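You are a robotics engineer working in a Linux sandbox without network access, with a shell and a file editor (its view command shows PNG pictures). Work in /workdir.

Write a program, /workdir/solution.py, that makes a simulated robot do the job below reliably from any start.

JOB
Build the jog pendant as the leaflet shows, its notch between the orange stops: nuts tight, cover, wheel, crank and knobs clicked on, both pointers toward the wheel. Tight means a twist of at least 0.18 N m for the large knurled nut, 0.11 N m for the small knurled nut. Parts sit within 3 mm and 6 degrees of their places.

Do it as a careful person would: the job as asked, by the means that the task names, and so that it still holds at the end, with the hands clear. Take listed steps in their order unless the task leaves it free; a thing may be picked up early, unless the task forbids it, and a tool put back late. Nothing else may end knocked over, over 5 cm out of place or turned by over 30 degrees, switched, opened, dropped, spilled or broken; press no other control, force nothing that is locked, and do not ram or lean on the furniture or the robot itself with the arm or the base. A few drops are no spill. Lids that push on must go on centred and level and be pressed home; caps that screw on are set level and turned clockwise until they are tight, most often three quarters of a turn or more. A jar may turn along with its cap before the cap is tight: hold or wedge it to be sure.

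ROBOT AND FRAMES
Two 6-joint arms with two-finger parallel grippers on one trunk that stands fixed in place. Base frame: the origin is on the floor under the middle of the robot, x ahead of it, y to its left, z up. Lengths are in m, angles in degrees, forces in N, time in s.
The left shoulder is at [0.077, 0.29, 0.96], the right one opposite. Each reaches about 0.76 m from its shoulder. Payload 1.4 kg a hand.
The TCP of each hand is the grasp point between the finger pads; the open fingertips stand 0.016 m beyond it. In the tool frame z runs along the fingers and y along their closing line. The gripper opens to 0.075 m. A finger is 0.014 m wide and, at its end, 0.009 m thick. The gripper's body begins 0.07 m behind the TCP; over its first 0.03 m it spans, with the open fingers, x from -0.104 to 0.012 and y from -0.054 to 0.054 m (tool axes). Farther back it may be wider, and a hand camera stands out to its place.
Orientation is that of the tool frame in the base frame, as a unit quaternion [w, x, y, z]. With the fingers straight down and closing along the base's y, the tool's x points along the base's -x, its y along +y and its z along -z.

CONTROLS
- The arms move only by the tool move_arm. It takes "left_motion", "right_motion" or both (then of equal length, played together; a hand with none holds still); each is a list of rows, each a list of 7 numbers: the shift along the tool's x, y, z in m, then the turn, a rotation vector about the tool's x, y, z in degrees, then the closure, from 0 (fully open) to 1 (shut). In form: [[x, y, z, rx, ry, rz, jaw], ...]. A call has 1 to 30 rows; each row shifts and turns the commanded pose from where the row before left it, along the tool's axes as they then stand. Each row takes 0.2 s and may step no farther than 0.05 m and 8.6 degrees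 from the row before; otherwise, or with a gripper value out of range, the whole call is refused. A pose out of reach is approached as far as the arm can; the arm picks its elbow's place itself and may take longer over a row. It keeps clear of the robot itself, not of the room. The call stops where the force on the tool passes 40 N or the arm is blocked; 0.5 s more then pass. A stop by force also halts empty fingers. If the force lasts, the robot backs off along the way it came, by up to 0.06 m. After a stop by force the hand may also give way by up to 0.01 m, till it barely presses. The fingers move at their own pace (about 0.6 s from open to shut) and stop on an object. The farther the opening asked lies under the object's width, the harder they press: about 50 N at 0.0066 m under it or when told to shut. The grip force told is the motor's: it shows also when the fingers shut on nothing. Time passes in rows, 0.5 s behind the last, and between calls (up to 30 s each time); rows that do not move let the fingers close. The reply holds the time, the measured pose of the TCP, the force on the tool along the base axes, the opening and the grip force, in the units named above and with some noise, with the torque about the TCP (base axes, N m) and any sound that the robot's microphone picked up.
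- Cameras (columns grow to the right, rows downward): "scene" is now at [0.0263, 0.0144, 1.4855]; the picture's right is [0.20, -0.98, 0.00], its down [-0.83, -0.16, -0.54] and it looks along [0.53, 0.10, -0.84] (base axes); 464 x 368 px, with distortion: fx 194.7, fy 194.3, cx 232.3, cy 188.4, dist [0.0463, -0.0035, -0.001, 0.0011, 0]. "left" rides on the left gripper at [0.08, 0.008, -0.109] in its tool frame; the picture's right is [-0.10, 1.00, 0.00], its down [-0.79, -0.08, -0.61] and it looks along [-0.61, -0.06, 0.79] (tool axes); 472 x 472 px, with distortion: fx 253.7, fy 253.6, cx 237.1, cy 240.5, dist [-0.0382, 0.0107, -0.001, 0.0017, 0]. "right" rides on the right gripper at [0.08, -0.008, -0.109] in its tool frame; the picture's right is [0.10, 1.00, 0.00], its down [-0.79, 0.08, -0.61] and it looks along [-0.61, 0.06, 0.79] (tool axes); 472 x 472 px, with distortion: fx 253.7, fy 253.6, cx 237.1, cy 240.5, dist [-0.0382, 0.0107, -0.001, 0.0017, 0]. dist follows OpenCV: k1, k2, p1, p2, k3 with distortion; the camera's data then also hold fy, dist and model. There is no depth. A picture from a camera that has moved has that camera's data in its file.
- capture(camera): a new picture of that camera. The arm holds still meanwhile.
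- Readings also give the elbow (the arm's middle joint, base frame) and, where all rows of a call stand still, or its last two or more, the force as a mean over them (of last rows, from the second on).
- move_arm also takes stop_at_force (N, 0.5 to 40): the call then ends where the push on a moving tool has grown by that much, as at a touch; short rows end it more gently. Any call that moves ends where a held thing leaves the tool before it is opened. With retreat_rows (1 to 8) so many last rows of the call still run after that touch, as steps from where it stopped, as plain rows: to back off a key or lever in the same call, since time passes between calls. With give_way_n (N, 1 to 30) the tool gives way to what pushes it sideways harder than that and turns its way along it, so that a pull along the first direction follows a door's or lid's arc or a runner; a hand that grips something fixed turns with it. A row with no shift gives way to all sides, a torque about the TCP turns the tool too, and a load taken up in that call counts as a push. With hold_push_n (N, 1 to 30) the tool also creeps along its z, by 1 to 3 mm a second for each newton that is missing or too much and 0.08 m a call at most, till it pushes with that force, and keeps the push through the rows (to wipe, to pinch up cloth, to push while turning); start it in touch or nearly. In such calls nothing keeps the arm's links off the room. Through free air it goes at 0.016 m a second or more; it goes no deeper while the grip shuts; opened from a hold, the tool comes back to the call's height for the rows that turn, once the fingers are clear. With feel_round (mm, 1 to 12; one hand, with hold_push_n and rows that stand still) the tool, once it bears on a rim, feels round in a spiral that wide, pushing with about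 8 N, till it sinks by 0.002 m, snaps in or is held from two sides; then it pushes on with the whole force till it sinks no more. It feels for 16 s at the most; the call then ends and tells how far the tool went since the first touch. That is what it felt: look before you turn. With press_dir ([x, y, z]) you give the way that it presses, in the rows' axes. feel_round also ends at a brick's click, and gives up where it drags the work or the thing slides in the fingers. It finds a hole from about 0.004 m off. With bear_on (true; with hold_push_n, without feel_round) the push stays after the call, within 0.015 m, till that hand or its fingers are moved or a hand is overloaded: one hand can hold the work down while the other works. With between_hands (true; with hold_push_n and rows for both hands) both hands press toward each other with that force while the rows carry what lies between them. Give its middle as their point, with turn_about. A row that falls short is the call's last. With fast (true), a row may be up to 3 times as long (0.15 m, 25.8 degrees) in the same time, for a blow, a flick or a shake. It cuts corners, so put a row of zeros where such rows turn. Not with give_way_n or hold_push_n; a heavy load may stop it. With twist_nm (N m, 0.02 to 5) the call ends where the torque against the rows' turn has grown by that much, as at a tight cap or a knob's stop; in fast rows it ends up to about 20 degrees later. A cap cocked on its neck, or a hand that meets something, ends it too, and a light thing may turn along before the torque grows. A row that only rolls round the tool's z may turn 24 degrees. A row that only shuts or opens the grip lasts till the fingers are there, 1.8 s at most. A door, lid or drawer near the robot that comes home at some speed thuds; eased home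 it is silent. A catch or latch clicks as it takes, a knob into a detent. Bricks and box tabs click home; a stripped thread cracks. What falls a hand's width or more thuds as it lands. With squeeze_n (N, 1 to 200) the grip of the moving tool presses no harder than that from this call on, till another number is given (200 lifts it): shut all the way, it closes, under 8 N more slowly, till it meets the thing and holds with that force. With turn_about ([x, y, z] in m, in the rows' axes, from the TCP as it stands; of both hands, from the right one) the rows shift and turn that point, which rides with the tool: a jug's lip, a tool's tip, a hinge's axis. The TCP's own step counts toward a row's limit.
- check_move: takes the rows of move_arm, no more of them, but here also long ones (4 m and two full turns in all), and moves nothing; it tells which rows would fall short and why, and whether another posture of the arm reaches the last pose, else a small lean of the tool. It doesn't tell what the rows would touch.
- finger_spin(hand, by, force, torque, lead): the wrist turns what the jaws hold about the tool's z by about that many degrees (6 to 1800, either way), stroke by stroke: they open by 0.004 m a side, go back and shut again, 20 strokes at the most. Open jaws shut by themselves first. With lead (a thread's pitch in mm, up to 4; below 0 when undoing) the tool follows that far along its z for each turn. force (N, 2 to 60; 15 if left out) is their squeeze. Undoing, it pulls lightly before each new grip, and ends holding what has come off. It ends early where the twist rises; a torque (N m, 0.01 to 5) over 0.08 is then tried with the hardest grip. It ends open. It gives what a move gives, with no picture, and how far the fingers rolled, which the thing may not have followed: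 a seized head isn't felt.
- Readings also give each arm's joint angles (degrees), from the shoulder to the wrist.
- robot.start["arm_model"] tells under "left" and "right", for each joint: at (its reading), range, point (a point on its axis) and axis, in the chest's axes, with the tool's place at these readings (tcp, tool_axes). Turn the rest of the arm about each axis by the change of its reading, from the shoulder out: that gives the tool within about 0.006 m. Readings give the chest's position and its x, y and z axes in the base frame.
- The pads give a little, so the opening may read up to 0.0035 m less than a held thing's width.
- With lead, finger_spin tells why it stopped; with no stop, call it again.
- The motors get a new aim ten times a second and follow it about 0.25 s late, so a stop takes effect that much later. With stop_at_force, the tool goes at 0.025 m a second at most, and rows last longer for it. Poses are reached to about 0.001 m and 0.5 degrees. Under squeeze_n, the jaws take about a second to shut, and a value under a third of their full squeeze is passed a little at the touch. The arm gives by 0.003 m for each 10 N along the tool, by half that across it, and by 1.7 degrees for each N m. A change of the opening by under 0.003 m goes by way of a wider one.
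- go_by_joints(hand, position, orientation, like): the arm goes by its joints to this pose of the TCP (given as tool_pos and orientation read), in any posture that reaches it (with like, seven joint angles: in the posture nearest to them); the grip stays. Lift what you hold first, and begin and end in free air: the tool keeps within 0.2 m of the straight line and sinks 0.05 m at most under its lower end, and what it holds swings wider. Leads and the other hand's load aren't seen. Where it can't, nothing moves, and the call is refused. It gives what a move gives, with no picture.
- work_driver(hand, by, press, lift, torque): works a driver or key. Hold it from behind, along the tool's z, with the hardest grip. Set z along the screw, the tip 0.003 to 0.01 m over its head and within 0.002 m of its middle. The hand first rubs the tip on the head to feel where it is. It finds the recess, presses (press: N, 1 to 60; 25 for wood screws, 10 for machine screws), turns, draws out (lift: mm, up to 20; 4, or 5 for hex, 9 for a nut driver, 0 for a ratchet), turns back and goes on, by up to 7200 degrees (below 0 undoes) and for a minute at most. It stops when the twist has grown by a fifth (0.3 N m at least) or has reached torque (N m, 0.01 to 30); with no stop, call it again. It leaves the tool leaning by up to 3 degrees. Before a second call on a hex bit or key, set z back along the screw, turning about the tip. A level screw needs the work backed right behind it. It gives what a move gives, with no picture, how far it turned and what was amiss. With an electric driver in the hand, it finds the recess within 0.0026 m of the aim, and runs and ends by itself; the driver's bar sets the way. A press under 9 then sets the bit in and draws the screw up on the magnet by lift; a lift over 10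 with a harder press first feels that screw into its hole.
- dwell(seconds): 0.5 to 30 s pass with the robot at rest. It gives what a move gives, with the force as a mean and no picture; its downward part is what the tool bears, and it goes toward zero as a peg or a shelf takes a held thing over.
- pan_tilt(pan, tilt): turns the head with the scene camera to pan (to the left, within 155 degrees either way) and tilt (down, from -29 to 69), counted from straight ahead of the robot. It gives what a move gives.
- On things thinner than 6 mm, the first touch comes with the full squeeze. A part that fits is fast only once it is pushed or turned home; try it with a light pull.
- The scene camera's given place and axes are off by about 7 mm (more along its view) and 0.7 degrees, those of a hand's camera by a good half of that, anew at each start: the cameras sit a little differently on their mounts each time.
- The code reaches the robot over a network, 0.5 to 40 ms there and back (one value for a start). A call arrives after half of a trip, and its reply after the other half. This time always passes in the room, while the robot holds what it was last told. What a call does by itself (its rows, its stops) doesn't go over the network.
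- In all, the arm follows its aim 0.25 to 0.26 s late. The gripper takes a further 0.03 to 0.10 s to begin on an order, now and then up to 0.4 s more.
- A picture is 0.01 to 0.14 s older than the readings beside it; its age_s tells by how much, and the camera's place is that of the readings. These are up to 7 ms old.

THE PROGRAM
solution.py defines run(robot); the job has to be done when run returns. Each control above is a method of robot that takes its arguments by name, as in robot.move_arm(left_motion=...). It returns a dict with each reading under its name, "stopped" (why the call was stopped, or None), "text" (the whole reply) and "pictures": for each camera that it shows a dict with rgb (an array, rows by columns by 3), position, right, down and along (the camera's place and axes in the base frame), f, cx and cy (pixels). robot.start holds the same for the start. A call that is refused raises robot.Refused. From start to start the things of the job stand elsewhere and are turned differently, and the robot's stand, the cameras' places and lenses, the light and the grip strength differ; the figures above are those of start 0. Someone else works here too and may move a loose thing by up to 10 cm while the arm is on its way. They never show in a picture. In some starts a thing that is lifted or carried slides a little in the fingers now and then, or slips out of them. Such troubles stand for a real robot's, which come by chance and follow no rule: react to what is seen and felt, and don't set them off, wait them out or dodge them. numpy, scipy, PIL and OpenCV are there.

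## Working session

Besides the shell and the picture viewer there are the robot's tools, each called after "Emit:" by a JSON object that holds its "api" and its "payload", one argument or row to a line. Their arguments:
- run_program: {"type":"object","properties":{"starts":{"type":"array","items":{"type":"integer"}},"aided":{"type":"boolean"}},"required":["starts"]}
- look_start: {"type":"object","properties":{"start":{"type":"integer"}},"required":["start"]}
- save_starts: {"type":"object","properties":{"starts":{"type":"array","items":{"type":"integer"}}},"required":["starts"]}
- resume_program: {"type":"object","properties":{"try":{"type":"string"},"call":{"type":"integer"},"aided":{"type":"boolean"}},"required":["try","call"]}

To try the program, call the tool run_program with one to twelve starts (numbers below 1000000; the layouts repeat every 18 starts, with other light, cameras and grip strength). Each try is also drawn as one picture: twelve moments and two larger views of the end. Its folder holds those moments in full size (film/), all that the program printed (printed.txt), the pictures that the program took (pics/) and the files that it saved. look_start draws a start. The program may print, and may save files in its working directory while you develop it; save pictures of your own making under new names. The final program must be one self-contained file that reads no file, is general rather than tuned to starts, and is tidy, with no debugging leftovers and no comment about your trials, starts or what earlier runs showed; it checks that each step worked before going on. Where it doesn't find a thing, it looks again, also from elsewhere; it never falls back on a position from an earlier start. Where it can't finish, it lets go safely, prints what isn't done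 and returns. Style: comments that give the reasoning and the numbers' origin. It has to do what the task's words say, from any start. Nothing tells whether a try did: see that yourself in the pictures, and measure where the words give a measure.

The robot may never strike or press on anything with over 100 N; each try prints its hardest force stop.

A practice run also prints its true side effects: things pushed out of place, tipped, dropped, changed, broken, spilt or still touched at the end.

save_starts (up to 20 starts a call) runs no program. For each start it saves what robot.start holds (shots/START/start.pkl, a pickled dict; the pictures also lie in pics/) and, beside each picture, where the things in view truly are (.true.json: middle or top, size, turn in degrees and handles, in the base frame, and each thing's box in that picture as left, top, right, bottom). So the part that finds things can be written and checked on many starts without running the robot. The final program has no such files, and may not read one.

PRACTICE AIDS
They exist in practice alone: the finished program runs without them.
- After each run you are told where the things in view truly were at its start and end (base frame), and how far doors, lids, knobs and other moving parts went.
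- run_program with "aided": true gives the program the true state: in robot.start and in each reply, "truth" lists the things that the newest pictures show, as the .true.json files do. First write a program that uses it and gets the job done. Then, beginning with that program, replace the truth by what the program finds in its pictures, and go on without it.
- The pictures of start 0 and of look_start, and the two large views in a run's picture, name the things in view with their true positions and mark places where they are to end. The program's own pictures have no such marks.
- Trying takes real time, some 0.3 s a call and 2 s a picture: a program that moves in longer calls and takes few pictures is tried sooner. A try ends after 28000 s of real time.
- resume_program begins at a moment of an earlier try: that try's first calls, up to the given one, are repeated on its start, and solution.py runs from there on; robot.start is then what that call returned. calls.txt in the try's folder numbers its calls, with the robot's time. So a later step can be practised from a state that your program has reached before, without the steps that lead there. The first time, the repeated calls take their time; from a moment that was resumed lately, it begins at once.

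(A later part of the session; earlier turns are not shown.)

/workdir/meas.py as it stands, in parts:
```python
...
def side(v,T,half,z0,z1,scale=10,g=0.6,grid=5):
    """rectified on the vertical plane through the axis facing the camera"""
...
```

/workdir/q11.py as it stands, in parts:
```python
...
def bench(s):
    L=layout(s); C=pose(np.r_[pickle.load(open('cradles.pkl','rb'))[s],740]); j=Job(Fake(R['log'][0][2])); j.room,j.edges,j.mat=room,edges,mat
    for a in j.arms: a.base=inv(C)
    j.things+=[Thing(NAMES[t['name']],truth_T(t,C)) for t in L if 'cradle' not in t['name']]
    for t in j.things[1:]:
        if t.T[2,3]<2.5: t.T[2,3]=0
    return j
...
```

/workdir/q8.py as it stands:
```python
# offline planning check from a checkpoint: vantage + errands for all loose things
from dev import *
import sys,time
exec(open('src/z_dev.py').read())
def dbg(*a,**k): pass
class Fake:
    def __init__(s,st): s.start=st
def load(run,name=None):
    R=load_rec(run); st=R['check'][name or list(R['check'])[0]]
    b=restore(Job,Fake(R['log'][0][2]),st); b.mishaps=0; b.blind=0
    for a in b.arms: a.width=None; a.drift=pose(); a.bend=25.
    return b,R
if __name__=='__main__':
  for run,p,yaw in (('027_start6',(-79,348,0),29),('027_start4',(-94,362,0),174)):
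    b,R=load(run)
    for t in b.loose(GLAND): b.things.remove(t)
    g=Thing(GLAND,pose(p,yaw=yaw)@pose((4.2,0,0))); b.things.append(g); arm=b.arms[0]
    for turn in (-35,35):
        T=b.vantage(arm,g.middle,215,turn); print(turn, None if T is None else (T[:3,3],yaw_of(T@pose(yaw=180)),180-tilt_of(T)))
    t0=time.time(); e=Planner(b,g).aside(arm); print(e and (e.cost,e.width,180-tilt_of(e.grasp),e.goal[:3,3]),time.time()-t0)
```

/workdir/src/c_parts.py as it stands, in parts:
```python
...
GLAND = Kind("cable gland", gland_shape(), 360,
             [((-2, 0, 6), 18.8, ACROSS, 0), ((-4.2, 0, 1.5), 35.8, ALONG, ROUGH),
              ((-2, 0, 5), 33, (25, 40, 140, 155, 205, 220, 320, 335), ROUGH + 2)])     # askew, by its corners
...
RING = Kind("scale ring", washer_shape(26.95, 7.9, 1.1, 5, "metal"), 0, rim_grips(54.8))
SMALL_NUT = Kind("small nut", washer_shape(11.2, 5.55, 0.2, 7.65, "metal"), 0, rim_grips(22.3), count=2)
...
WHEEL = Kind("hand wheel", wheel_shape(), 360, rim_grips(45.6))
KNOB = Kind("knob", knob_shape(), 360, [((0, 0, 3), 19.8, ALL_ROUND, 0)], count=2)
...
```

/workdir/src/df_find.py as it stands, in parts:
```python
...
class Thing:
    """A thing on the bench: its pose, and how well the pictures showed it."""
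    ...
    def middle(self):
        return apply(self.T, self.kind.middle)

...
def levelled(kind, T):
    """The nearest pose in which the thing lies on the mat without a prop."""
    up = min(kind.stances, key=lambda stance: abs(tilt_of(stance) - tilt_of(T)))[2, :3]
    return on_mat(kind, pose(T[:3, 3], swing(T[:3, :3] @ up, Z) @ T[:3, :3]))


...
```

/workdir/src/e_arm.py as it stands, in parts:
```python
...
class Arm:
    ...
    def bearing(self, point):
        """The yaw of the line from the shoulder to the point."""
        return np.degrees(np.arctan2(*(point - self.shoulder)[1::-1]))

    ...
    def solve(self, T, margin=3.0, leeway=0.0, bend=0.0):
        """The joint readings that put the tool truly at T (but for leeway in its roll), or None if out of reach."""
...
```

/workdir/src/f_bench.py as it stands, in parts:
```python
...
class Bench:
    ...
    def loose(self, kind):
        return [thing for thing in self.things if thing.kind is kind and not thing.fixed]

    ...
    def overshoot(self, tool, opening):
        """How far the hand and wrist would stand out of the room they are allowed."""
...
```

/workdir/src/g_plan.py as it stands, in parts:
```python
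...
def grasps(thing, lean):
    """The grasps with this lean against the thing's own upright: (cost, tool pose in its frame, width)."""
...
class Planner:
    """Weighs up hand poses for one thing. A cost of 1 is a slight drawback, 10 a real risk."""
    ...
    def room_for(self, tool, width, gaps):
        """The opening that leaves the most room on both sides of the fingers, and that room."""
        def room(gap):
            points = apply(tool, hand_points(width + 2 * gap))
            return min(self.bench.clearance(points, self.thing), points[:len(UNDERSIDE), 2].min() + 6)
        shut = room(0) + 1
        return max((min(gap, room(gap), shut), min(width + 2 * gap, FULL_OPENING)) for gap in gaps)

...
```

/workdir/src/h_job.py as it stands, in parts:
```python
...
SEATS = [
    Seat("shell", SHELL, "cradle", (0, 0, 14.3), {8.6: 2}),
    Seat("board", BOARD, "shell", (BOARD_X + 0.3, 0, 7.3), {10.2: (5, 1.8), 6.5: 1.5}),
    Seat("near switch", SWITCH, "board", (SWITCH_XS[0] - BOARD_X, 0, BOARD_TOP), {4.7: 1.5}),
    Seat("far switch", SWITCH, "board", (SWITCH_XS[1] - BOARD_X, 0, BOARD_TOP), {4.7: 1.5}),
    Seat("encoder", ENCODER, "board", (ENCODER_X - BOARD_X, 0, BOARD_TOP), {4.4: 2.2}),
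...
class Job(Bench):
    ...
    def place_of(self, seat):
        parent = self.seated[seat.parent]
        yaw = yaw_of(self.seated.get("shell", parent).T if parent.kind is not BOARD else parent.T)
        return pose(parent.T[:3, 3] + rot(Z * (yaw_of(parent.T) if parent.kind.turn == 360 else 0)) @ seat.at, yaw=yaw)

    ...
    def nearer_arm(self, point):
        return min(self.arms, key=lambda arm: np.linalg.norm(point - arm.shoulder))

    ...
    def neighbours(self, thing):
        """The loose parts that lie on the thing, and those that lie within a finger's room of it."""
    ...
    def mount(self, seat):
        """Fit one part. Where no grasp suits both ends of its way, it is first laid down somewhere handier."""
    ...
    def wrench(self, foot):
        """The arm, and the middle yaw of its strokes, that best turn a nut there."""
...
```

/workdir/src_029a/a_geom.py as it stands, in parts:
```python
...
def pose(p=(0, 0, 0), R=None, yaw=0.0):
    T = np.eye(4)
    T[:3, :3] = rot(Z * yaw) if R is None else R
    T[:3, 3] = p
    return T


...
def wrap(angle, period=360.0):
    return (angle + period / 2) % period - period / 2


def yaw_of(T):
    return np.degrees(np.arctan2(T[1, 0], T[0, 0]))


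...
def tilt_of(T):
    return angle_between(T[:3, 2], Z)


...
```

```bash
cd /workdir; cat src/f_bench.py src/g_plan.py
```

```text
# ---------------------------------------------------------------------------
# The bench: what lies where, and moving over it.
# ---------------------------------------------------------------------------

EXTENT = (-220, -500), (350, 500)       # the part of the bench, round the cradle, that the arms can reach


class Bench:
    def __init__(self, robot):
        self.link = Link(robot)
        self.arms = [Arm(self.link, side) for side in ("left", "right")]
        self.cradle = Thing(CRADLE, pose())
        self.cradle.fixed = True
        self.things = [self.cradle]
        self.room = None        # a map of the distance from what is known to be free of walls and the leaflet
        self.mat = None         # the points of a grid at which the mat showed
        self.edges = None       # its lowest and highest x and y
        self.last_goal = None   # the arm that moved last, and where to
        self.shunned = []       # such pairs that led to trouble, each with a cost

    def bodies(self, *but):
        return [thing.body for thing in self.things if thing not in but]

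    def loose(self, kind):
        return [thing for thing in self.things if thing.kind is kind and not thing.fixed]

    def missing(self):
        return [kind for kind in LOOSE_KINDS
                for _ in range(kind.count - sum(thing.kind is kind for thing in self.things))]

    # --- Looking

    def look(self, arm):
        """A picture, with its camera's pose tied to the cradle where enough of that shows."""
        arm.drift = pose()
        view, tool, covariance = arm.view(), arm.tool(), arm.uncertainty()
        if arm.held:
            arm.held.T = tool @ arm.hold
        fixed = [thing for thing in self.things if thing.fixed]
        bodies, doubt = self.bodies(*fixed), np.sqrt(np.trace(covariance[:3, :3]))
        if len(view.edges([thing.body for thing in fixed], bodies)[0]) > 50:
            fit = locate([view], CRADLE.shape, [pose()], np.linalg.inv(covariance), 2 * doubt + 2, bodies, mean=pose(),
                         search=10 if len(arm.sightings) < 6 else 5, riders=[thing.body for thing in fixed[1:]])
            if fit.quality > 0.44:
                view.anchored = True
                if not arm.held and all(np.abs(q - arm.joints()).max() > 8 for q, _, _ in arm.sightings):
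                    arm.learn(inv(tool) @ fit.T, fit.information)
                view.cam = inv(fit.T) @ view.cam
                arm.drift = inv(fit.T) @ tool @ inv(arm.tool())
            dbg("look", arm.side, fit=fit, off=gap(view.cam @ inv(arm.mount), tool), quiet=True)
        dbg("look ", view=view, quiet=True)
        if arm.held:
            arm.held.T = arm.tool() @ arm.hold
        return view

    def vantage(self, arm, target, distance, turn=0.0, above=18.0):
        """A pose from which the camera sees the target that many degrees above the fingers, or None.

        As far as reach and room demand it, the hand leans, turns less, or keeps off the side of the bench.
        """
        sight = rot(Y * above) @ unit(Z * TIP - arm.mount[:3, 3])
        options = itertools.product((0, 10, 20, 30, 40), (1, 0.5, 0), (0, 30, 60, 90))
        for lean, share, aside in sorted(options, key=lambda option: np.dot(option, (1 / 12, -2, 1 / 25))):
            R = hand_pose(Z, arm.bearing(target) + share * turn, lean)[:3, :3]
            tool = pose(target - Y * aside * np.sign(target[1]) - R @ (distance * sight + arm.mount[:3, 3]), R)
            if self.overshoot(tool, arm.opening()) < 0 and self.misgivings(arm, tool) < 5 and \
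                    self.clearance(self.hand(arm, tool)) > 15 and arm.solve(tool, bend=42) is not None:
                return tool
        return None

    def look_at(self, arm, target, distance, turns, above=18.0):
        views, last = [], None
        for turn in turns:
            tool = self.vantage(arm, target, distance, turn, above)
            if tool is not None and (last is None or np.linalg.norm(gap(tool, last)) > 10):
                self.travel(arm, tool)
                views.append(self.look(arm))
                last = tool
        return views

    def find_cradle(self):
        """Make the cradle the origin. The hands start a good 0.2 m over the bench, and the head looks at it."""
        head = told_camera(self.link.state["pictures"]["scene"])
        for arm in self.arms:
            start = arm.tool()
            aim = apply(head, Z * (start[2, 3] - 220 - head[2, 3]) / head[2, 2])
            for x, y in ((-150, 0), (-270, 0), (-200, 130), (-200, -130), (-50, 0)):
                lookouts = [hand_pose((aim[0] + x - 2 * lean, aim[1] + y, start[2, 3]), 0, lean) for lean in (0, 15, 30)]
                for lookout in [T for T in lookouts if arm.solve(T) is not None][:1]:
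                    self.clear_way(arm)
                    arm.move(lookout)
                    fit = find_cradle(arm.view())
                    dbg("cradle", fit.quality, fit.T[:3, 3], tilt_of(fit.T))
                    if fit.quality > 0.4:
                        seen = inv(arm.tool()) @ fit.T
                        for each in self.arms:
                            each.base = inv(pose(fit.T[:3, 3], yaw=yaw_of(fit.T)))
                        arm.learn(seen, fit.information)
                        return
        raise Trouble("the cradle was not found")

    def calibrate(self, arm):
        """Learn the arm's errors from views of the cradle, and return these."""
        views, outward = [], 1 if arm.side == "left" else -1
        for x, distance, turn in ((0, 330, 0), (-20, 270, 0), (20, 260, -45), (0, 250, 45), (-30, 230, 90), (50, 230, 0)):
            tool = self.vantage(arm, X * x, distance, outward * turn)
            if tool is None:
                continue
            self.travel(arm, tool)
            if not views:
                arm.measure_mount()
            if not arm.sightings:
                fit = find_cradle(arm.view())
                if fit.quality < 0.4:
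                    continue
                arm.learn(inv(arm.tool()) @ fit.T, fit.information)
            views.append(self.look(arm))
        if len(arm.sightings) < 3:
            raise Trouble(f"the {arm.side} hand's camera did not get a good sight of the cradle")
        return views

    def note_mat(self, views):
        """Where the mat shows, the bench is free of walls and the leaflet; so is the floor between it and the robot."""
        plan = Plan(views, *EXTENT)
        region, (x, y) = plan.mat_region(), np.moveaxis(plan.grid, -1, 0)
        self.mat = plan.grid[::6, ::6][region[::6, ::6]]
        self.edges = plan.grid[region].min(axis=0), plan.grid[region].max(axis=0)
        free = np.maximum.accumulate(region[::-1])[::-1]
        free |= (x < x[region].min()) & (y < self.arms[0].shoulder[1] + 90)
        self.room = cv2.distanceTransform(np.uint8(~free), cv2.DIST_L2, 5) * Plan.CELL

    def outside(self, points):
        """How far the points lie outside the free room, seen from above."""
        cells = np.clip((points[..., :2] - EXTENT[0]) / Plan.CELL, 0, np.array(self.room.shape) - 1).astype(int)
        return self.room[cells[..., 0], cells[..., 1]]

    def survey(self, shift=(0, 0), turn=0.0, floors=(0,)):
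        """Look over the whole mat, each arm over its own side, and take stock."""
        views = []
        for arm, side in zip(self.arms, (1, -1)):
            if len(arm.sightings) < 3:
                views += self.calibrate(arm)
                self.note_mat(views)
            for x, y in ((150, 60), (-30, 90), (-30, 210), (150, 190), (140, 310), (-30, 320)):
                views += self.look_at(arm, vec(x + shift[0], side * y + shift[1], 0), 260, [turn - side * 15])
                if y > 150:
                    self.note_mat(views)
        self.take_stock(views, *EXTENT, floors)

    def take_stock(self, views, low, high, floors=(0,)):
        """Forget the things that the views show to be gone, and add the missing ones that they show."""
        for thing in [thing for thing in self.things if not thing.fixed and not any(a.held is thing for a in self.arms)]:
            bodies = self.bodies(thing)
            good = best_views(views, thing.kind, thing.T, bodies, 2, least=0.6)
            if good and not locate(good, thing.kind.shape, [thing.T], PROPPED, 6, bodies).plausible:
                dbg("gone", thing.kind.name, thing.middle)
                self.things.remove(thing)
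        if self.missing() and views:
            plan = Plan(views, low, high)
            # Things may overhang the mat's edge, but those on the leaflet beyond it are only drawings.
            plan.region = (self.outside(plan.grid) < 25) & (plan.grid[..., 0] > self.edges[0][0] - 30)
            found = identify(plan, self.missing(), self.things, floors)
            self.things += found
            dbg("found", *[f"{t.kind.name[-5:]} {t.quality:.2f}" for t in found], "| missing", *[k.name for k in self.missing()])

    # --- Keeping clear

    def hand(self, arm, tool):
        """Points on the gripper and on what it holds, were the tool there."""
        points = hand_points(arm.opening())
        if arm.held:
            points = np.vstack([points, apply(arm.hold, arm.held.kind.skin)])
        return apply(tool, points)

    def clearance(self, points, *but):
        """How far the points stay from the things, up to 30 mm."""
        least, low = 30.0, points[points[:, 2] < 130]
        for thing in self.things:
            if thing not in but and not any(arm.held is thing for arm in self.arms):
                local = (low - thing.T[:3, 3]) @ thing.T[:3, :3]
                local = local[((local > thing.kind.shape.low - least) & (local < thing.kind.shape.high + least)).all(axis=1)]
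                if len(local):
                    least = min(least, thing.kind.shape.distance(local).min())
        return least

    def overshoot(self, tool, opening):
        """How far the hand and wrist would stand out of the room they are allowed."""
        if self.room is None:
            return -1.0
        points = apply(tool, np.vstack([BULK, finger_points(round(opening))]))
        # The leaflet leans back; but the tray of the machine to the right, which is 140 mm higher than
        # the bench, begins within 30 mm of the mat.
        allowed = np.minimum(15 + 0.25 * points[:, 2], 60)
        right = points[:, 1] < self.edges[0][1]
        allowed[right] = np.where(points[right, 2] < 165, 20, np.where(points[right, 0] < 50, 200, 20))
        # The wall is 65 mm left of the mat, and the wrist's motors stand out by 85 mm toward it.
        wall = max(points[:, 1].max(), apply(tool, WRIST)[1] + 80) - (self.edges[1][1] + 45)
        return max((self.outside(points) - allowed).max(), wall)

    def misgivings(self, arm, tool):
        """The cost of working where, and as, this arm has met trouble before."""
        return sum(cost for other, T, cost in self.shunned if other is arm and
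                   np.linalg.norm(gap(T, tool)[:2]) < 20 + cost and np.linalg.norm(gap(T, tool)[3:]) < 8 + cost / 2)

    def clear_way(self, arm):
        """Park the other arm, high up before its shoulder."""
        for other in self.arms:
            if other is not arm:
                self.park(other)

    def park(self, arm):
        other_side = 0 if arm.side == "left" else -40
        rest = arm.base @ hand_pose(arm.pivots[0] + arm.errors[6:] + (170, other_side, 30))
        if np.linalg.norm(arm.tool()[:3, 3] - rest[:3, 3]) > 40:
            if arm.sightings:
                self.travel(arm, rest, alone=False)
            else:
                arm.move(rest)

    def raised(self, arm, tool, level, inward):
        """The pose lifted till hand and load are at that level and drawn off the bench's sides, with its joint angles."""
        sideways = np.clip(tool[1, 3], inward - 360, 360 - inward) - tool[1, 3] if inward else 0
        up, bend = max(0.0, level - self.hand(arm, tool)[:, 2].min()), min(44, arm.within_reach(tool)[1][2] - 1)
        return arm.within_reach(shifted(tool, vec(0, sideways, up)), bend=bend)

    def travel(self, arm, goal, alone=True):
        """Up, over and down to the goal, no higher than needed: what slips out then falls least."""
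        if alone:
            self.clear_way(arm)
        start, options, self.last_goal = arm.tool(), [], (arm, goal)
        limit = max(0, *[self.overshoot(T, arm.opening()) for T in (start, goal)]) + 5
        for level, inward in itertools.product((20, 35, 50, 70, 90, 120, 175), (0, 110)):
            ends, q = zip(*[self.raised(arm, T, level, inward) for T in (start, goal)])
            way = [pose(ends[0][:3, 3] + t * (ends[1] - ends[0])[:3, 3], arm.model(q[0] + t * (q[1] - q[0]))[0][:3, :3])
                   for t in np.linspace(0, 1, int(np.linalg.norm(gap(*ends)) / 12) + 2)]
            above = [self.raised(arm, T, level, 0)[0] for T in (start, goal)]
            way += [nudged(a, gap(b, a) * t) for a, b in zip(above, ends) for t in (0, 0.25, 0.5, 0.75) if inward]
            fault = max(max(12 - self.clearance(self.hand(arm, T)), self.overshoot(T, arm.opening()) - limit) for T in way)
            options.append((fault, [above[0], *ends, above[1], goal]))
            if fault < 0:
                break
        stops = min(options, key=lambda option: option[0])[1]
        for last, T in zip([start] + stops, stops):
            if np.linalg.norm(gap(T, last)) > 1:
                arm.move(T, pace=28.0 if arm.held else 40.0)


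# ---------------------------------------------------------------------------
# Choosing the arm and the grasp that take a thing from where it is to where it should go.
# ---------------------------------------------------------------------------

@dataclasses.dataclass
class Errand:
    """An arm, its tool's pose in the thing's frame, the width gripped, the opening to come with, and the goal."""

    cost: float
    arm: Arm
    grasp: np.ndarray
    width: float
    opening: float
    rough: bool = False
    goal: np.ndarray = None


def lowest_tip(tool, opening=0.0):
    return apply(tool, [(x, side * (opening / 2 + 9), TIP) for x in (-7, 7) for side in (-1, 1)])[:, 2].min()


def grasps(thing, lean):
    """The grasps with this lean against the thing's own upright: (cost, tool pose in its frame, width)."""
    for tips, width, yaws, cost in thing.kind.grips:
        for yaw in yaws:
            grasp = hand_pose(vec(*tips) + 4 * Z, yaw, lean) @ pose(Z * (4 - TIP))      # about the pads' lower end
            if abs(lean) < 60:
                grasp = shifted(grasp, Z * max(0.0, tips[2] - lowest_tip(grasp)))
            options, height = [(cost, grasp, width)], thing.kind.height
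            slope = np.arcsin(np.clip((thing.T @ grasp)[2, 1], -1, 1))
            # A wide thing that leans on its side is taken by two opposite edges, with the hand more nearly upright.
            for roll in slope * vec(0, 0.5, 0.8) if width > 55 and 0.15 < abs(slope) < 1 else ():
                depth = (width * abs(np.sin(roll)) - height * np.cos(roll)) / 2 + 6
                rolled = pose((*tips[:2], height / 2), grasp[:3, :3] @ rot(X * np.degrees(roll))) @ pose(Z * (depth - TIP))
                options.append((cost + ROUGH + 4 * abs(roll), rolled, width * np.cos(roll) + height * abs(np.sin(roll))))
            for price, tool, span in options:
                under = 0.3 - lowest_tip(thing.T @ tool, span + 8)
                if under < 3.5 and (thing.T @ tool)[2, 2] < -0.5:
                    yield price, shifted(tool, thing.T[2, :3] * max(0.0, under)), span


def tipped(kind, grasp, width):
    """How a thing is set down at the origin from this grasp: tipped as far as the hand needs, to fall upright by itself."""
    closing = unit(grasp[:3, 1] * (1, 1, 0))
    R = swing(grasp[:3, 1], closing)
    lean = np.degrees(np.arctan2(*-(R @ grasp[:3, :3])[2, ::2]))
    T = on_mat(kind, turned(kind, pose(), rotvec(rot(closing * (lean - np.clip(lean, -30, 50))) @ R)))
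    return shifted(T, Z * max(0.0, 0.3 - lowest_tip(T @ grasp, width + 8)))


class Planner:
    """Weighs up hand poses for one thing. A cost of 1 is a slight drawback, 10 a real risk."""

    def __init__(self, bench, thing):
        self.bench, self.thing, self.known = bench, thing, {}

    def room_for(self, tool, width, gaps):
        """The opening that leaves the most room on both sides of the fingers, and that room."""
        def room(gap):
            points = apply(tool, hand_points(width + 2 * gap))
            return min(self.bench.clearance(points, self.thing), points[:len(UNDERSIDE), 2].min() + 6)
        shut = room(0) + 1
        return max((min(gap, room(gap), shut), min(width + 2 * gap, FULL_OPENING)) for gap in gaps)

    def effort(self, arm, tool, width, gaps, rise):
        """The cost of working at this pose and of rising from it, with the best opening; None if it can't be."""
        key = (arm.side, width, gaps, *np.round(tool[:3] * (20, 20, 20, 1)).ravel())
            self.known[key] = None
            q = arm.solve(tool, margin=4.0) if abs(wrap(yaw_of(tool @ pose(yaw=180)) - arm.bearing(tool[:3, 3]))) < 135 else None
            if q is not None and arm.solve(shifted(tool, Z * rise), margin=1.0) is not None:
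                room, opening = self.room_for(tool, width, gaps)
                overshoot = self.bench.overshoot(tool, opening)
                if room > 0 and overshoot < 10:
                    cost = (q[5] / 100) ** 4 + (q[5] / 150) ** 2 + ((q[4] - 90) / 35) ** 2 + (max(0, 55 - q[2]) / 11) ** 2
                    cost += (max(0, max(gaps) - room) / 2.5) ** 2 + (max(0, overshoot + 5) / 5) ** 2
                    self.known[key] = cost + self.bench.misgivings(arm, tool), opening

    def best(self, goals, rise, stiffness, rough=False):
        """The cheapest errand to one of the (cost, pose) goals, cheapest first. Leaning by stiffness degrees costs 1.

        A rough errand only has to leave the thing on the mat.
        """
        best, upright = None, tilt_of(self.thing.T) < 45
        for lean in sorted([*range(-30, 51, 10), 35, 45] if upright else range(-130, 131, 10), key=abs):
            base, picks = (lean / stiffness) ** 2 if upright else abs(lean) / 30, []
            if best and base >= best.cost:
                break
            for arm, (extra, grasp, width) in itertools.product(self.bench.arms, grasps(self.thing, lean)):
                effort = (rough or extra < ROUGH) and self.effort(arm, self.thing.T @ grasp, width, (3, 4.5, 7), 40)
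                if effort:
                    picks.append(Errand(base + extra + effort[0], arm, grasp, width, effort[1], extra >= ROUGH))
            for pick in sorted(picks, key=lambda pick: pick.cost)[:12]:
                tip = tipped(self.thing.kind, pick.grasp, pick.width) if rough else pose()
                pick.cost += (tilt_of(tip) / (4 + self.thing.kind.radius / 2)) ** 2
                for cost, goal in goals if tilt_of(tip) < 2 * self.thing.kind.radius else ():
                    if best and pick.cost + cost >= best.cost:
                        break
                    effort = self.effort(pick.arm, goal @ tip @ pick.grasp, pick.width, (2.5,), rise)
                    if effort and (not best or pick.cost + cost + effort[0] < best.cost):
                        best = dataclasses.replace(pick, cost=pick.cost + cost + effort[0], goal=goal @ tip)
        return best

    def onward(self, arm, goals):
        """The cheapest errand to one of the goals for the arm that already holds the thing."""
        grasp, width, errands = inv(arm.hold), arm.width, []
        for cost, goal in goals:
            goal = goal @ tipped(self.thing.kind, grasp, width)
            effort = self.effort(arm, goal @ grasp, width, (4,), 30)
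            if effort:
                errands.append(Errand(cost + effort[0], arm, grasp, width, effort[1], goal=goal))
            if len(errands) > 20:
                break
        return min(errands, key=lambda errand: errand.cost, default=None)

    def free_places(self, fitter):
        """Places on the mat from which the arm called fitter can take the thing upright, as (cost, pose), best first."""
        kind, spots, goals = self.thing.kind, self.bench.mat, []
        on_mat_map = cKDTree(spots)
        far = np.linalg.norm(spots - fitter.shoulder[:2], axis=1)
        costs = np.maximum(0, np.maximum(far - 490, 290 - far)) / 15 + np.linalg.norm(spots - self.thing.T[:2, 3], axis=1) / 200
        others = cKDTree(np.vstack([apply(other.T, other.kind.skin)[:, :2]
                                    for other in self.bench.things if other is not self.thing]))
        inside = np.array([self.bench.clearance(np.array([[*spot, z] for z in (2, 8)]), self.thing) < 1 for spot in spots])
        for yaw in range(0, 360, 15 if kind.radius > 50 else 30):
            corners = apply(pose(yaw=yaw), kind.shape.corners)
            outline = spots[:, None] + np.vstack([halo_of(corners, 0, 30)[:, :2] * share for share in (1, 0.5)])
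            free = (others.query(outline)[0].min(axis=1) > (6 if kind.radius > 50 else 14)) & ~inside
            free &= (on_mat_map.query(outline)[0].max(axis=1) < 11) & (costs < 6)
            for k in sorted(np.flatnonzero(free), key=costs.__getitem__)[:12]:
                twist = max(0, abs(wrap(yaw - fitter.bearing(np.r_[spots[k], 0]))) - 95) / 5 + abs(wrap(yaw)) / 180
                goals.append((costs[k] + twist * (kind.turn == 360), pose(np.r_[spots[k], 0], yaw=yaw)))
        return sorted(goals, key=lambda goal: goal[0])

    def aside(self, fitter):
        return self.best(self.free_places(fitter), 30, 20, rough=True)
```

```bash
cd /workdir; cat q11.py | head -30; sed -n 1,346p src/e_arm.py
```

```text
from q8 import *
from layouts import layout
b,R=load('027_start0'); room,edges,mat=b.room,b.edges,b.mat
def bench(s):
    L=layout(s); C=pose(np.r_[pickle.load(open('cradles.pkl','rb'))[s],740]); j=Job(Fake(R['log'][0][2])); j.room,j.edges,j.mat=room,edges,mat
    for a in j.arms: a.base=inv(C)
    j.things+=[Thing(NAMES[t['name']],truth_T(t,C)) for t in L if 'cradle' not in t['name']]
    for t in j.things[1:]:
        if t.T[2,3]<2.5: t.T[2,3]=0
    return j
if __name__=='__main__':
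  print(edges)
  for s,kind,p in ((10,SWITCH,(92,368)),(11,GLAND,(74,375)),(4,GLAND,(-98,362)),(13,RING,(137,-282)),(8,SMALL_NUT,(40,-295))):
    j=bench(s); t=min(j.loose(kind),key=lambda t:np.linalg.norm(t.middle[:2]-p)); P=Planner(j,t); arm=j.nearer_arm(t.middle)
    print(s,kind.name,t.T[:3,3],[(o.kind.name,(o.T[:3,3]-t.T[:3,3]).round()) for o in j.things if o is not t and np.linalg.norm(o.middle-t.middle)<75], 'bearing',arm.bearing(t.middle))
    rows=[]
    for lean in (0,20,30,35,40,45,50):
        for c,g,w in grasps(t,lean):
            T=t.T@g; q=arm.solve(T,margin=4)
            if q is not None: rows.append((j.overshoot(T),lean,wrap(yaw_of(T@pose(yaw=180))),c,P.room_for(T,w,(3,4.5,7))[0],q[2],q[4],q[5]))
    rows=np.array(rows); print(rows[np.argsort(np.maximum(rows[:,0],0)-rows[:,4])[:4]].round())


# ---------------------------------------------------------------------------
# The arms.
# ---------------------------------------------------------------------------

DOWN = np.diag([-1.0, 1.0, -1.0])     # fingers straight down, closing along the base's y
FULL_OPENING = 75.0
TIP = 17.3      # the fingertips touch 1.3 mm beyond the 16 mm of their outline


class Trouble(Exception):
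    """A step cannot be done the way it was tried."""


class Bump(Trouble):
    """The arm met something in what was taken for free air."""


def hand_pose(p, yaw=0.0, lean=0.0):
    """A tool pose with the fingers down, turned by yaw, their tips leaning away from the camera."""
    return pose(p, rot(Z * yaw) @ rot(-Y * lean) @ DOWN)


def finger_shape(side):
    """One finger (inner face at y = 0) in the tool's frame, with the edges of its outline."""
    def mirrored(*points):
        return [(x, side * y, z) for x, y, z in points]
    s = Shape()
    inner = mirrored((5.4, 0.1, 16), (-5.4, 0.1, 16), (-16.95, 0, 3), (-42.3, 1.7, -25))
    outer = mirrored((5.4, 0.1, 16), (5.4, 2.85, 16), (5.7, 7.55, -11.3), (5.85, 21.5, -45))
    for chain in (inner, outer):
        for a, b in zip(chain, chain[1:]):
            s.line(a, b)
    s.solid(inner[:3] + outer[1:3] + mirrored((-5.4, 2.85, 16), (5.7, 0, -11.3), (-30, 0.5, -11.3), (-30, 7.5, -11.3)))
    s.solid(mirrored(*[(x, y, z) for z, back, thick in ((-11.3, -30, 7.55), (-70, -83, 32))
                       for x in (5.9, back) for y in (0.5, thick)]))
    return s


FINGERS = {side: finger_shape(side) for side in (-1, 1)}
PALM = Shape()
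PALM.box(-104, 13, -75, 75, -140, -58, edges=False)


def fingers_at(opening):
    return [(FINGERS[side], pose(Y * side * opening / 2)) for side in FINGERS]


@functools.lru_cache(maxsize=None)
def finger_points(opening):
    """Points on the fingers, close together near the tips."""
    points = []
    # To the touch a finger is bulkier than it looks: a stack of blocks, each given by its end, back and thickness.
    for end, back, thick in ((TIP, -7, 9), (5, -34, 11), (-11, -62, 20), (-40, -90, 30)):
        xs, ys = (np.linspace(a, b, int((b - a) / (5.5 - end / 7) + 1.5)) for a, b in ((back, 7), (0, thick)))
        for (x, y), side in itertools.product(itertools.product(xs, ys), (-1, 1)):
            rim = x in xs[[0, -1]] and y in ys[[0, -1]]
            points += [(x, side * (opening / 2 + y), end - up) for up in ((0, 4, 8) if rim else (0,))]
    return np.array(points)


WRIST = vec(-45, 0, -166)     # where the last two joints' axes meet, by the arm's model
BODY = np.vstack([grid(np.linspace(-104, 12, 11), np.linspace(-54, 54, 10), [-70]),
                  grid((-104, -60), (-65, 0, 65), (-100, -130))])
# What has to stay off the walls besides the fingers: the gripper's body, the camera and the wrist.
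BULK = np.vstack([BODY, grid((35, 60, 80, 100), (-35, 0, 35), (-100, -135)),
                  [WRIST + (x, y, z) for x, y in ((60, 0), (-60, 0), (0, 60), (0, -60)) for z in (0, -75)]])
# What may meet things on the bench besides the fingers. The camera's housing is not told, so it is taken large.
UNDERSIDE = np.vstack([BODY, grid(np.linspace(20, 108, 9), np.linspace(-40, 40, 8), [-93]),
                       grid([108], np.linspace(-40, 40, 8), (-105, -117, -129, -141))])


def hand_points(opening):
    return np.vstack([UNDERSIDE, finger_points(round(opening))])


class Link:
    """The robot, with its newest readings."""

    def __init__(self, robot):
        self.robot, self.state = robot, dict(robot.start)
        self.clicks = 0     # how many parts are clicked on, by the sounds so far

    def call(self, name, **arguments):
        try:
            reply = getattr(self.robot, name)(**arguments)
        except self.robot.Refused as refusal:
            raise Trouble(f"{name} was refused: {refusal}") from None
        self.state.update(reply)
        heard = str(reply.get("heard"))
        self.clicks += heard.count("snap") - heard.count("pop")
        return reply


def told_camera(picture):
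    return pose(1000 * vec(*picture["position"]),
                Rotation.from_matrix(np.array([picture[k] for k in ("right", "down", "along")]).T).as_matrix())


class Arm:
    """One arm, commanded in true poses of the cradle's frame.

    The readings are off by several degrees, which is modelled as an offset for each joint and a shift
    of the arm's foot. Both are fitted to pictures that show the cradle.
    """

    JOINTS = [0, 1, 3, 4, 5, 6]       # the third of the seven readings is a dummy
    # The first joint and the foot also take up the error in the first guess of the cradle's pose.
    ERROR_SPREAD = vec(5, 1, 1, 4, 4, 5, 40, 40, 30)
    PLAY = vec(0.15, 0.1, 0.12, 0.3, 0.3, 0.3, 0.5, 0.5, 0.5)     # what no such model explains

    def __init__(self, link, side):
        self.link, self.side = link, side
        model, chest = link.state["arm_model"][side], 1000 * vec(*link.state["chest position"])
        self.zero, self.range = (np.array(model[k], float)[self.JOINTS] for k in ("at", "range"))
        self.pivots = 1000 * np.array(model["point"])[self.JOINTS] + chest
        self.axes = unit(np.array(model["axis"], float)[self.JOINTS])
        self.home = pose(1000 * vec(*model["tcp"]) + chest,
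                         Rotation.from_matrix(np.array(model["tool_axes"]).T).as_matrix())
        self.mount = inv(self.home) @ told_camera(link.state["pictures"][side])
        self.base = pose()            # the robot's frame in the cradle's
        self.drift = pose()           # what the newest picture adds to the model, good near where it was taken
        self.errors, self.doubt, self.sightings = np.zeros(9), np.diag(self.ERROR_SPREAD ** 2), []
        self.command = self.joints()  # the joint angles of the pose last asked for, from which rows count
        self.span = FULL_OPENING      # the opening last asked for
        self.held, self.hold = None, None     # the thing in the fingers, and its pose in the tool's frame
        self.width = None             # the width it was gripped at; None once it has slipped out
        self.bend = 25.0              # the least bend of the elbow

    def read(self, name):
        return self.link.state[f"{self.side}_{name}"]

    def joints(self):
        return np.array(self.read("joint angles"), float)[self.JOINTS]

    def opening(self):
        return 1000 * self.read("opening")

    @property
    def shoulder(self):
        return apply(self.base, self.pivots[0] + self.errors[6:])

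    def bearing(self, point):
        """The yaw of the line from the shoulder to the point."""
        return np.degrees(np.arctan2(*(point - self.shoulder)[1::-1]))

    def chain(self, q):
        """The tool's pose at these joint angles, with the joints' axes and pivots, in the robot's frame."""
        T, axes, pivots = np.eye(4), [], []
        for axis, pivot, angle in zip(self.axes, self.pivots, q - self.zero):
            axes.append(T[:3, :3] @ axis)
            pivots.append(T[:3, :3] @ pivot + T[:3, 3])
            R = rot(axis * angle)
            T = T @ pose(pivot - R @ pivot, R)
        return T @ self.home, np.array(axes), np.array(pivots)

    def model(self, q):
        """The modelled tool pose, and how each error would move what rides with it at the cradle's origin."""
        T, axes, pivots = self.chain(q + self.errors[:6])
        foot = self.base @ pose(self.errors[6:])
        axes, pivots = axes @ foot[:3, :3].T, apply(foot, pivots)
        return foot @ T, np.block([[np.radians(cross(pivots, axes)).T, foot[:3, :3]], [axes.T, np.zeros((3, 3))]])

    def tool(self):
        return self.drift @ self.model(self.joints())[0]

    def solve(self, T, margin=3.0, leeway=0.0, bend=0.0):
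        """The joint readings that put the tool truly at T (but for leeway in its roll), or None if out of reach."""
        low, high = self.range[:, 0] + margin, self.range[:, 1] - margin
        # A nearly straight elbow sags and answers badly; one bent by 150 degrees brings the hand against the body.
        low[2], high[2] = max(bend, self.bend + 2 * margin), 143 - margin
        goal, weights = inv(self.drift @ self.base @ pose(self.errors[6:])) @ T, vec(1, 1, 1, 5, 5, 5)
        out = goal[:3, 3] - 150 * goal[:3, 2] - self.pivots[0]
        q, last = vec(self.axes[0, 2] * np.degrees(np.arctan2(out[1], out[0])), 45, 70, 50, 90, 0), np.inf
        for k in range(30):
            now, axes, pivots = self.chain(q + self.errors[:6])
            miss = gap(goal, now) * weights
            size = np.linalg.norm(miss)
            if size < 0.02:
                roll = wrap(q[5])
                q[5] = np.clip(roll, low[5], high[5])
                return q if abs(roll - q[5]) <= leeway else None
            if k > 8 and size > 0.9 * last:
                break
            J = np.vstack([np.radians(cross(axes, now[:3, 3] - pivots)).T, axes.T]) * weights[:, None]
            step, last = np.linalg.solve(J.T @ J + 0.01 * np.eye(6), J.T @ miss), size
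            q = q + step * min(1.0, 45 / np.abs(step).max())
            q[:5] = np.clip(q[:5], low[:5], high[:5])
        return None

    def uncertainty(self):
        """The covariance of the pose in which the cradle will appear to the camera."""
        J = self.model(self.joints())[1]
        return J @ (self.doubt + np.diag((2 * self.PLAY) ** 2)) @ J.T

    def learn(self, cradle, information):
        """Refit the errors with one more sighting: the cradle's pose in the tool's frame."""
        self.sightings.append((self.joints(), cradle, np.linalg.inv(information / 4 + spread(*[50] * 6))))
        for _ in range(3):
            H = np.diag(1 / self.ERROR_SPREAD ** 2)
            g = -H @ self.errors
            for q, seen, covariance in self.sightings:
                T, J = self.model(q)
                miss, W = gap(pose(), T @ seen), np.linalg.inv(covariance + J * self.PLAY ** 2 @ J.T)
                if len(self.sightings) > 4:
                    W /= 1 + miss @ W @ miss / 30
                H, g = H + J.T @ W @ J, g + J.T @ W @ miss
            self.errors = self.errors + np.linalg.solve(H, g)
        self.doubt = np.linalg.inv(H)

    def view(self):
        picture = self.link.call("capture", camera=self.side)["pictures"][self.side]
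        parts = fingers_at(self.opening()) + [(PALM, pose())]
        return View(picture, self.tool() @ self.mount, [(shape, inv(self.mount) @ T) for shape, T in parts])

    def measure_mount(self):
        """Correct the camera's place on the gripper, which is told to only 4 mm, by the fingers' outlines."""
        information = spread(6, 6, 6, 0.25, 0.25, 0.25)
        for span in (FULL_OPENING, 45, 20):
            self.jaws(span)
            view, tool, fingers = self.view(), self.tool(), fingers_at(span)
            nearer = unit(view.eye - tool[:3, 3])
            starts = best_matches([view], fingers, [shifted(tool, nearer * d) for d in range(-18, 19, 3)], 14,
                                  gripper=False, axes=view.cam)
            fit = max((fit_edges([view], fingers, T, information, reach=6, mean=tool, gripper=False) for T in starts[:4]),
                      key=lambda fit: fit.support)
            if fit.support > 0.5:
                self.mount, information = inv(fit.T) @ view.cam, information + fit.information / 4
            dbg("mount", self.side, self.mount[:3, 3], fit.support, quiet=True)
        self.jaws(FULL_OPENING)

    def row(self, step=None):
        step = pose() if step is None else step
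        return [float(v) for v in (*step[:3, 3] / 1000, *rotvec(step[:3, :3]), 1 - self.span / FULL_OPENING)]

    def send(self, rows, **options):
        """Play the rows; returns why the arm stopped early, or None."""
        for k in range(0, len(rows), 30):
            reply = self.link.call("move_arm", **{f"{self.side}_motion": rows[k:k + 30]}, **options)
            if reply["stopped"]:
                self.command = self.joints()
                self.width = None if "left the tool" in reply["stopped"] else self.width
                if "force" in reply["stopped"] and self.command[2] < 42:
                    # The straighter the arm, the more its joints' friction passes for a force on the tool.
                    self.bend = np.clip(self.command[2] + 3, self.bend, 38)
                return reply["stopped"]
            if "out of reach" in reply["text"]:
                self.settle()
                return "out of reach"
            if "leant on" in reply["text"] and not options:
                return "it leant on something"
        return None

    def settle(self):
        """Command the pose that is read, so that it is known again what the rows count from."""
        with contextlib.suppress(Trouble):      # if that is refused, the last command stands
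            joints = self.joints()
            self.link.call("go_by_joints", hand=self.side, position=list(self.read("tool_pos")),
                           orientation=list(self.read("orientation")), like=list(self.read("joint angles")))
            self.command = joints

    def rows_between(self, start, target, pace):
        """Rows from one set of joint angles to another: straight, turning the way the joints allow, easing in and out."""
        turns = [self.chain(start + t * (target - start))[0] for t in np.linspace(0, 1, 7)]
        a, b = turns[0][:3, 3], turns[-1][:3, 3]
        turn = 6 * max(np.linalg.norm(gap(u, v)[3:]) for u, v in zip(turns, turns[1:]))
        count = int(max(np.linalg.norm(b - a) / pace, turn / min(8.0, pace / 2.5)) - 0.2) + 1
        speeds = np.ones(count) if pace < 4 else np.r_[0.3, 0.7, np.ones(count - 1), 0.6, 0.3, 0.1]
        path = []
        for t in np.r_[0, np.cumsum(speeds) / speeds.sum()]:
            T, p = self.chain(start + t * (target - start))[0], a + t * (b - a)
            # The fingers stand 45 mm off the wrist's axis, so a turn on the spot can take the wrist out of reach.
            straight, by_joints = ((point - self.pivots[0]) * (1, 1, 0) for point in (p, T[:3, 3]))
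            excess = max(0.0, np.linalg.norm(straight) - np.linalg.norm(by_joints)) * (turn > 10)
            path.append(pose(p - excess * unit(straight), T[:3, :3]))
        return [self.row(inv(u) @ v) for u, v in zip(path, path[1:])]

    def within_reach(self, goal, most=120, bend=0.0):
        """The pose, drawn toward the middle of the arm's reach as far as needed, with its joint angles."""
        inward = (self.shoulder - goal[:3, 3]) * (1, 1, 0)
        inward = unit(inward) * np.sign(np.linalg.norm(inward) - 350)
        for pull in np.arange(0, np.sqrt(most), 0.7) ** 2:
            q = self.solve(shifted(goal, inward * pull), 0.5, 8, bend)
            if q is not None:
                return shifted(goal, inward * pull), q
        raise Trouble(f"the {self.side} arm cannot reach {np.round(goal[:3, 3])}")

    def aimed(self):
        """Where the tool would come to rest in free air under the present command."""
        return self.drift @ self.model(self.command)[0]

    def follow(self, poses, pace, **options):
        """Play rows through the true poses."""
        rows = []
        for goal in poses:
            target = self.within_reach(goal, 12)[1]
            rows += self.rows_between(self.command, target, pace)
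            self.command = target
        stopped = self.send(rows, **options)
        if stopped:
            raise (Trouble if "left the tool" in stopped else Bump)(f"the {self.side} arm was stopped: {stopped}")

    def trace(self, poses, **options):
        """Rows through the true poses without easing; returns why the arm stopped early, or None."""
        rows = []
        for goal in poses:
            target = self.within_reach(goal, 12)[1]
            a, b = self.chain(self.command)[0], self.chain(target)[0]
            step = gap(b, a)
            count = int(np.linalg.norm(step[3:]) / (25 if options.get("fast") else 8.55)) + 1
            path = [nudged(a, step * k / count) for k in range(count + 1)]
            rows += [self.row(inv(u) @ v) for u, v in zip(path, path[1:])]
            self.command = target
        return self.send(rows, **options)

    def move(self, goal, pace=35.0):
        """Move through free air. Friction leaves the arm a millimetre or two off; more than that is mended."""
        for _ in range(3):
            self.follow([goal], pace)
            off = np.linalg.norm(gap(self.tool(), self.aimed())[:3])
            self.command = self.command + (0.3 if off < 6 else 1.0) * (self.joints() - self.command)
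            if off < 6:
                return

    def creep(self, *steps, about=None, pace=2.5):
        """Shift (and turn) the command slowly, step by step: only then does the arm keep to within a millimetre of it."""
        poses, about = [self.aimed()], pose() if about is None else about
        for step in steps:
            poses.append(nudged(poses[-1] @ about, np.r_[step, np.zeros(6 - len(step))]) @ inv(about))
        self.follow(poses[1:], pace)

    def push(self):
        """The force with which the hand bears down, good to 1.5 N."""
        return self.read("contact_force")[2]

    def twist(self):
        """The torque with which the wrist turns clockwise; friction alone accounts for up to 0.1 N m."""
        return self.read("wrist_torque")[2]

    def grips(self):
        return self.span == 0 and self.width is not None and self.opening() > self.width / 2 - 1.5

    def jaws(self, span, **options):
        self.span = float(np.clip(span, 0, FULL_OPENING))
        return self.send([self.row()], **options)
```

```bash
cd /workdir; cat > q21.py <<'E'
from q11 import *
np.set_printoptions(precision=1,suppress=True,linewidth=200)
for s,kind,p in ((0,KNOB,(211,-74)),(13,RING,(137,-282)),(8,SMALL_NUT,(40,-295)),(12,WHEEL,(151,-217)),(11,GLAND,(74,375))):
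    j=bench(s); t=min(j.loose(kind),key=lambda t:np.linalg.norm(t.middle[:2]-p)); P=Planner(j,t); arm=j.nearer_arm(t.middle)
    print(s,kind.name,t.T[:3,3],tilt_of(t.T),[(o.kind.name,(o.T[:3,3]-t.T[:3,3]).round()) for o in j.things if o is not t and np.linalg.norm(o.middle-t.middle)<75], 'bearing',arm.bearing(t.middle),arm.side,np.linalg.norm((t.middle-arm.shoulder)[:2]), [[o.kind.name for o in l] for l in j.neighbours(t)])
    rows=[]
    for arm in j.arms:
      for lean in (0,20,30,35,40,45,50):
        for c,g,w in grasps(t,lean):
            T=t.T@g; q=arm.solve(T,margin=4)
            if q is not None: rows.append((j.overshoot(T,w+10),lean,wrap(yaw_of(T@pose(yaw=180))),c,P.room_for(T,w,(3,4.5,7))[0],q[2],q[4],q[5],arm.side=='left'))
    rows=np.array(rows)
    if len(rows): print(rows[np.argsort(np.maximum(rows[:,0],0)-rows[:,4])[:4]].round(1))
E
timeout 500 python3 q21.py
```

```text
0 knob [211. -74.   0.] 0.0 [('encoder', array([-63.,  29.,   0.])), ('rotary switch', array([ 2., 46.,  0.]))] bearing -26.086800351990583 left 669.7256901149902 [[], ['encoder', 'rotary switch']]
[[-15.8  50.  -30.    0.   -2.   54.3  86.4  -3.    1. ]
 [-15.8  50.  -45.    0.   -2.1  48.5  73.  -14.9   1. ]
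 [-15.8  50.   45.    0.   -2.2  45.2  73.7 -14.2   0. ]
 [-15.8  45.   30.    0.   -3.1  35.8  87.5  -2.5   0. ]]
13 scale ring [ 137. -282.    0.] 0.0 [] bearing 5.6808908179659525 right 479.8567494575855 [[], []]
[[ -2.5   0.  -89.    0.    7.   67.8  90.   89.4   0. ]
 [-15.1   0.    1.    0.    7.   37.5  90.    4.3   0. ]
 [-15.1   0.  -14.    0.    7.   39.8  90.   18.    0. ]
 [  0.    0.  -29.    0.    7.   44.2  90.   31.9   0. ]]
8 small nut [  40. -295.    0.] 0.0 [('scale ring', array([ 18., -11.,   6.])), ('small nut', array([-57., -17.,   0.]))] bearing 12.520835567904353 right 389.7698038586365 [['scale ring'], []]
[[ -7.5  20.   22.    0.   -0.2 115.   86.6  -9.4   0. ]
 [  0.   30.   22.    0.   -0.5 127.   84.6  -9.5   0. ]
 [ -5.    0.   37.    0.   -0.7  87.9  90.  -22.1   0. ]
 [-15.1   0.    7.    0.   -0.7  86.6  90.    5.    0. ]]
12 hand wheel [ 151. -217.    0.] 0.0 [] bearing 18.294947196820093 right 517.6663983686791 [[], []]
[[-15.1  40.  -42.    0.    7.   33.1  89.8  -0.3   1. ]
 [-15.5  40.  -42.    3.    7.   33.1  89.8  -0.3   1. ]
 [-15.1  20.   63.    0.    7.   63.9  75.7 -44.5   0. ]
 [-15.1  20.   48.    0.    7.   67.7  79.9 -29.3   0. ]]
11 cable gland [ 74.1 374.9   0. ] 0.0 [] bearing 31.53407198712113 left 486.4734871446321 [['circuit board'], []]
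[[ -3.6  50.   87.    8.   -0.6  97.4 135.   57.    1. ]
 [  1.5  45.   87.    8.   -0.5  94.5 130.1  57.4   1. ]
 [  3.9  50.   72.    8.    0.9 109.5 126.1  37.8   1. ]
 [  9.   45.   72.    8.    2.5 105.5 122.2  39.    1. ]]
```

```bash
cd /workdir; cat > q22.py <<'E'
# dry run of the whole plan per layout (no perception)
from q11 import *
np.set_printoptions(precision=0,suppress=True,linewidth=200)
class Dry(Job):
    def fetch(s,kind):
        if not s.loose(kind): raise KeyError(kind.name)
        return min(s.loose(kind), key=lambda t: np.linalg.norm(t.middle))
    def inspect(s,t,a): return True
    def shift(s,t,e):
        s.out.append(f"relay {t.kind.name.split()[-1]} {e.arm.side[0]} {e.cost:.0f}"); t.T=levelled(t.kind,e.goal)
    def pick(s,t,e): s.t,s.e=t,e
    def insert(s,seat,e): return 0
    def confirm(s,seat,arm,turn):
        t,e=s.t,s.e; t.T=e.goal; t.fixed=True; s.seated[seat.name]=t
        q=arm.solve(e.goal@e.grasp)
        if e.cost>5 or arm.side!='left': s.out.append(f"{seat.name} {arm.side[0]} {e.cost:.0f} l{180-tilt_of(e.goal@e.grasp):.0f} el{q[2]:.0f}")
for s in map(int,sys.argv[1:]):
    j=bench(s); j.__class__=Dry; j.out=[]; t0=time.time()
    for seat in SEATS:
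        try: j.mount(seat)
        except KeyError as e:
            j.out.append('absent '+str(e)); t=Thing(seat.kind,j.place_of(seat)); t.fixed=True; j.things.append(t); j.seated[seat.name]=t
        except Trouble as e:
            j.out.append('TROUBLE '+str(e)); t=j.loose(seat.kind)[0]; t.T=j.place_of(seat); t.fixed=True; j.seated[seat.name]=t
        if seat.twist:
            try: a,m=j.wrench(j.place_of(seat)[:3,3]); j.out+=[f'wrench {a.side} {m}'] if a.side!='left' else []
            except Trouble as e: j.out.append('TROUBLE '+str(e))
    print(s,'%.0fs'%(time.time()-t0),' | '.join(j.out),flush=True)
E
(timeout 560 python3 q22.py 0 2 4 6 8 10 12 14 16 > q9a.txt 2>&1 &) ; timeout 560 python3 q22.py 1 3 5 7 9 11 13 15 17 > q9b.txt 2>&1; sleep 15; cat q9a.txt q9b.txt
```

```text
0 41s relay switch l 13 | relay gland l 2 | relay nut r 2 | near nut r 2 l20 el69 | far nut r 2 l20 el57 | relay wheel r 1 | relay knob r 3 | relay knob r 9 | absent 'crank'
2 42s relay shell l 6 | relay gland l 3 | relay ring r 1 | far nut r 2 l20 el54 | relay wheel r 2 | relay knob r 3
4 38s relay gland l 12 | relay cover r 3 | ring r 3 l20 el51 | near nut r 2 l10 el49 | far nut r 2 l20 el74 | large nut r 2 l20 el49 | relay wheel r 2 | relay knob r 7 | absent 'knob' | crank r 2 l20 el52
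6 35s relay shell l 1 | relay board l 6 | relay gland l 9 | near nut r 2 l20 el65 | far nut r 2 l20 el54 | relay wheel r 1 | relay knob l 1
8 32s relay board l 2 | relay switch l 4 | absent 'cable gland' | ring r 2 l20 el54 | near nut r 0 l0 el52 | far nut r 1 l10 el49 | relay wheel r 2 | near knob r 3 l10 el62 | far knob r 2 l10 el48 | crank r 1 l20 el56
10 45s relay switch l 12 | relay ring l 6 | relay nut r 1 | far nut r 11 l35 el51 | relay wheel r 2 | relay knob l 3
12 23s near nut r 0 l0 el52 | far nut r 1 l10 el49 | large nut r 2 l20 el53 | relay wheel r 2 | relay knob r 4 | far knob r 2 l10 el48 | crank r 1 l20 el56
14 54s relay switch l 4 | far switch l 8 l40 el119 | relay gland l 11 | relay ring r 1 | near nut r 2 l20 el69 | far nut r 2 l20 el57 | relay nut r 1 | relay wheel r 3 | relay knob r 6 | relay knob l 3 | crank r 1 l30 el61
16 35s absent 'rotary switch' | relay ring r 4 | relay nut r 1 | relay wheel r 1 | relay knob l 3 | absent 'knob' | crank r 3 l45 el59
1 37s relay board l 3 | cover r 3 l10 el57 | relay ring r 2 | near nut r 1 l10 el64 | far nut r 1 l10 el49 | large nut r 2 l20 el49 | relay wheel r 1 | relay knob r 4 | far knob r 2 l0 el53 | crank r 1 l20 el52
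3 49s far switch l 5 l30 el122 | encoder l 6 l35 el115 | relay gland l 8 | relay ring r 4 | relay nut r 1 | relay wheel r 2 | relay knob l 1 | relay knob l 3 | absent 'crank'
5 41s absent 'rotary switch' | relay ring r 2 | near nut r 2 l20 el65 | relay nut r 4 | relay wheel r 1 | relay knob l 3
7 32s far switch l 5 l30 el120 | relay gland l 2 | ring r 2 l20 el54 | near nut r 0 l0 el52 | far nut r 1 l10 el49 | large nut r 2 l20 el53 | relay wheel r 1 | relay knob r 3 | relay knob r 3 | crank r 1 l30 el78
9 36s relay board l 1 | absent 'rotary switch' | relay ring l 4 | near nut r 2 l20 el65 | far nut r 2 l20 el54 | relay wheel r 1 | relay knob l 3 | relay knob r 0
11 40s relay shell l 1 | absent 'encoder' | relay gland l 19 | relay ring r 0 | relay nut r 1 | relay wheel l 3 | relay knob r 2
13 16s cover r 0 l0 el49 | ring r 2 l10 el46 | near nut r 0 l0 el62 | far nut r 0 l0 el53 | large nut r 1 l10 el45 | wheel r 2 l0 el49 | relay knob l 2 | relay knob r 2 | crank r 1 l10 el48
15 37s relay switch l 2 | cover r 2 l10 el57 | ring r 3 l20 el51 | near nut r 4 l30 el100 | far nut r 2 l20 el74 | large nut r 2 l20 el49 | relay wheel r 6 | near knob r 3 l0 el50 | relay knob r 4 | crank r 1 l20 el52
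17 45s relay gland l 2 | relay nut r 1 | near nut r 3 l20 el47 | relay nut r 1 | relay wheel l 4 | relay knob l 3 | relay knob r 3 | crank r 2 l35 el55
```

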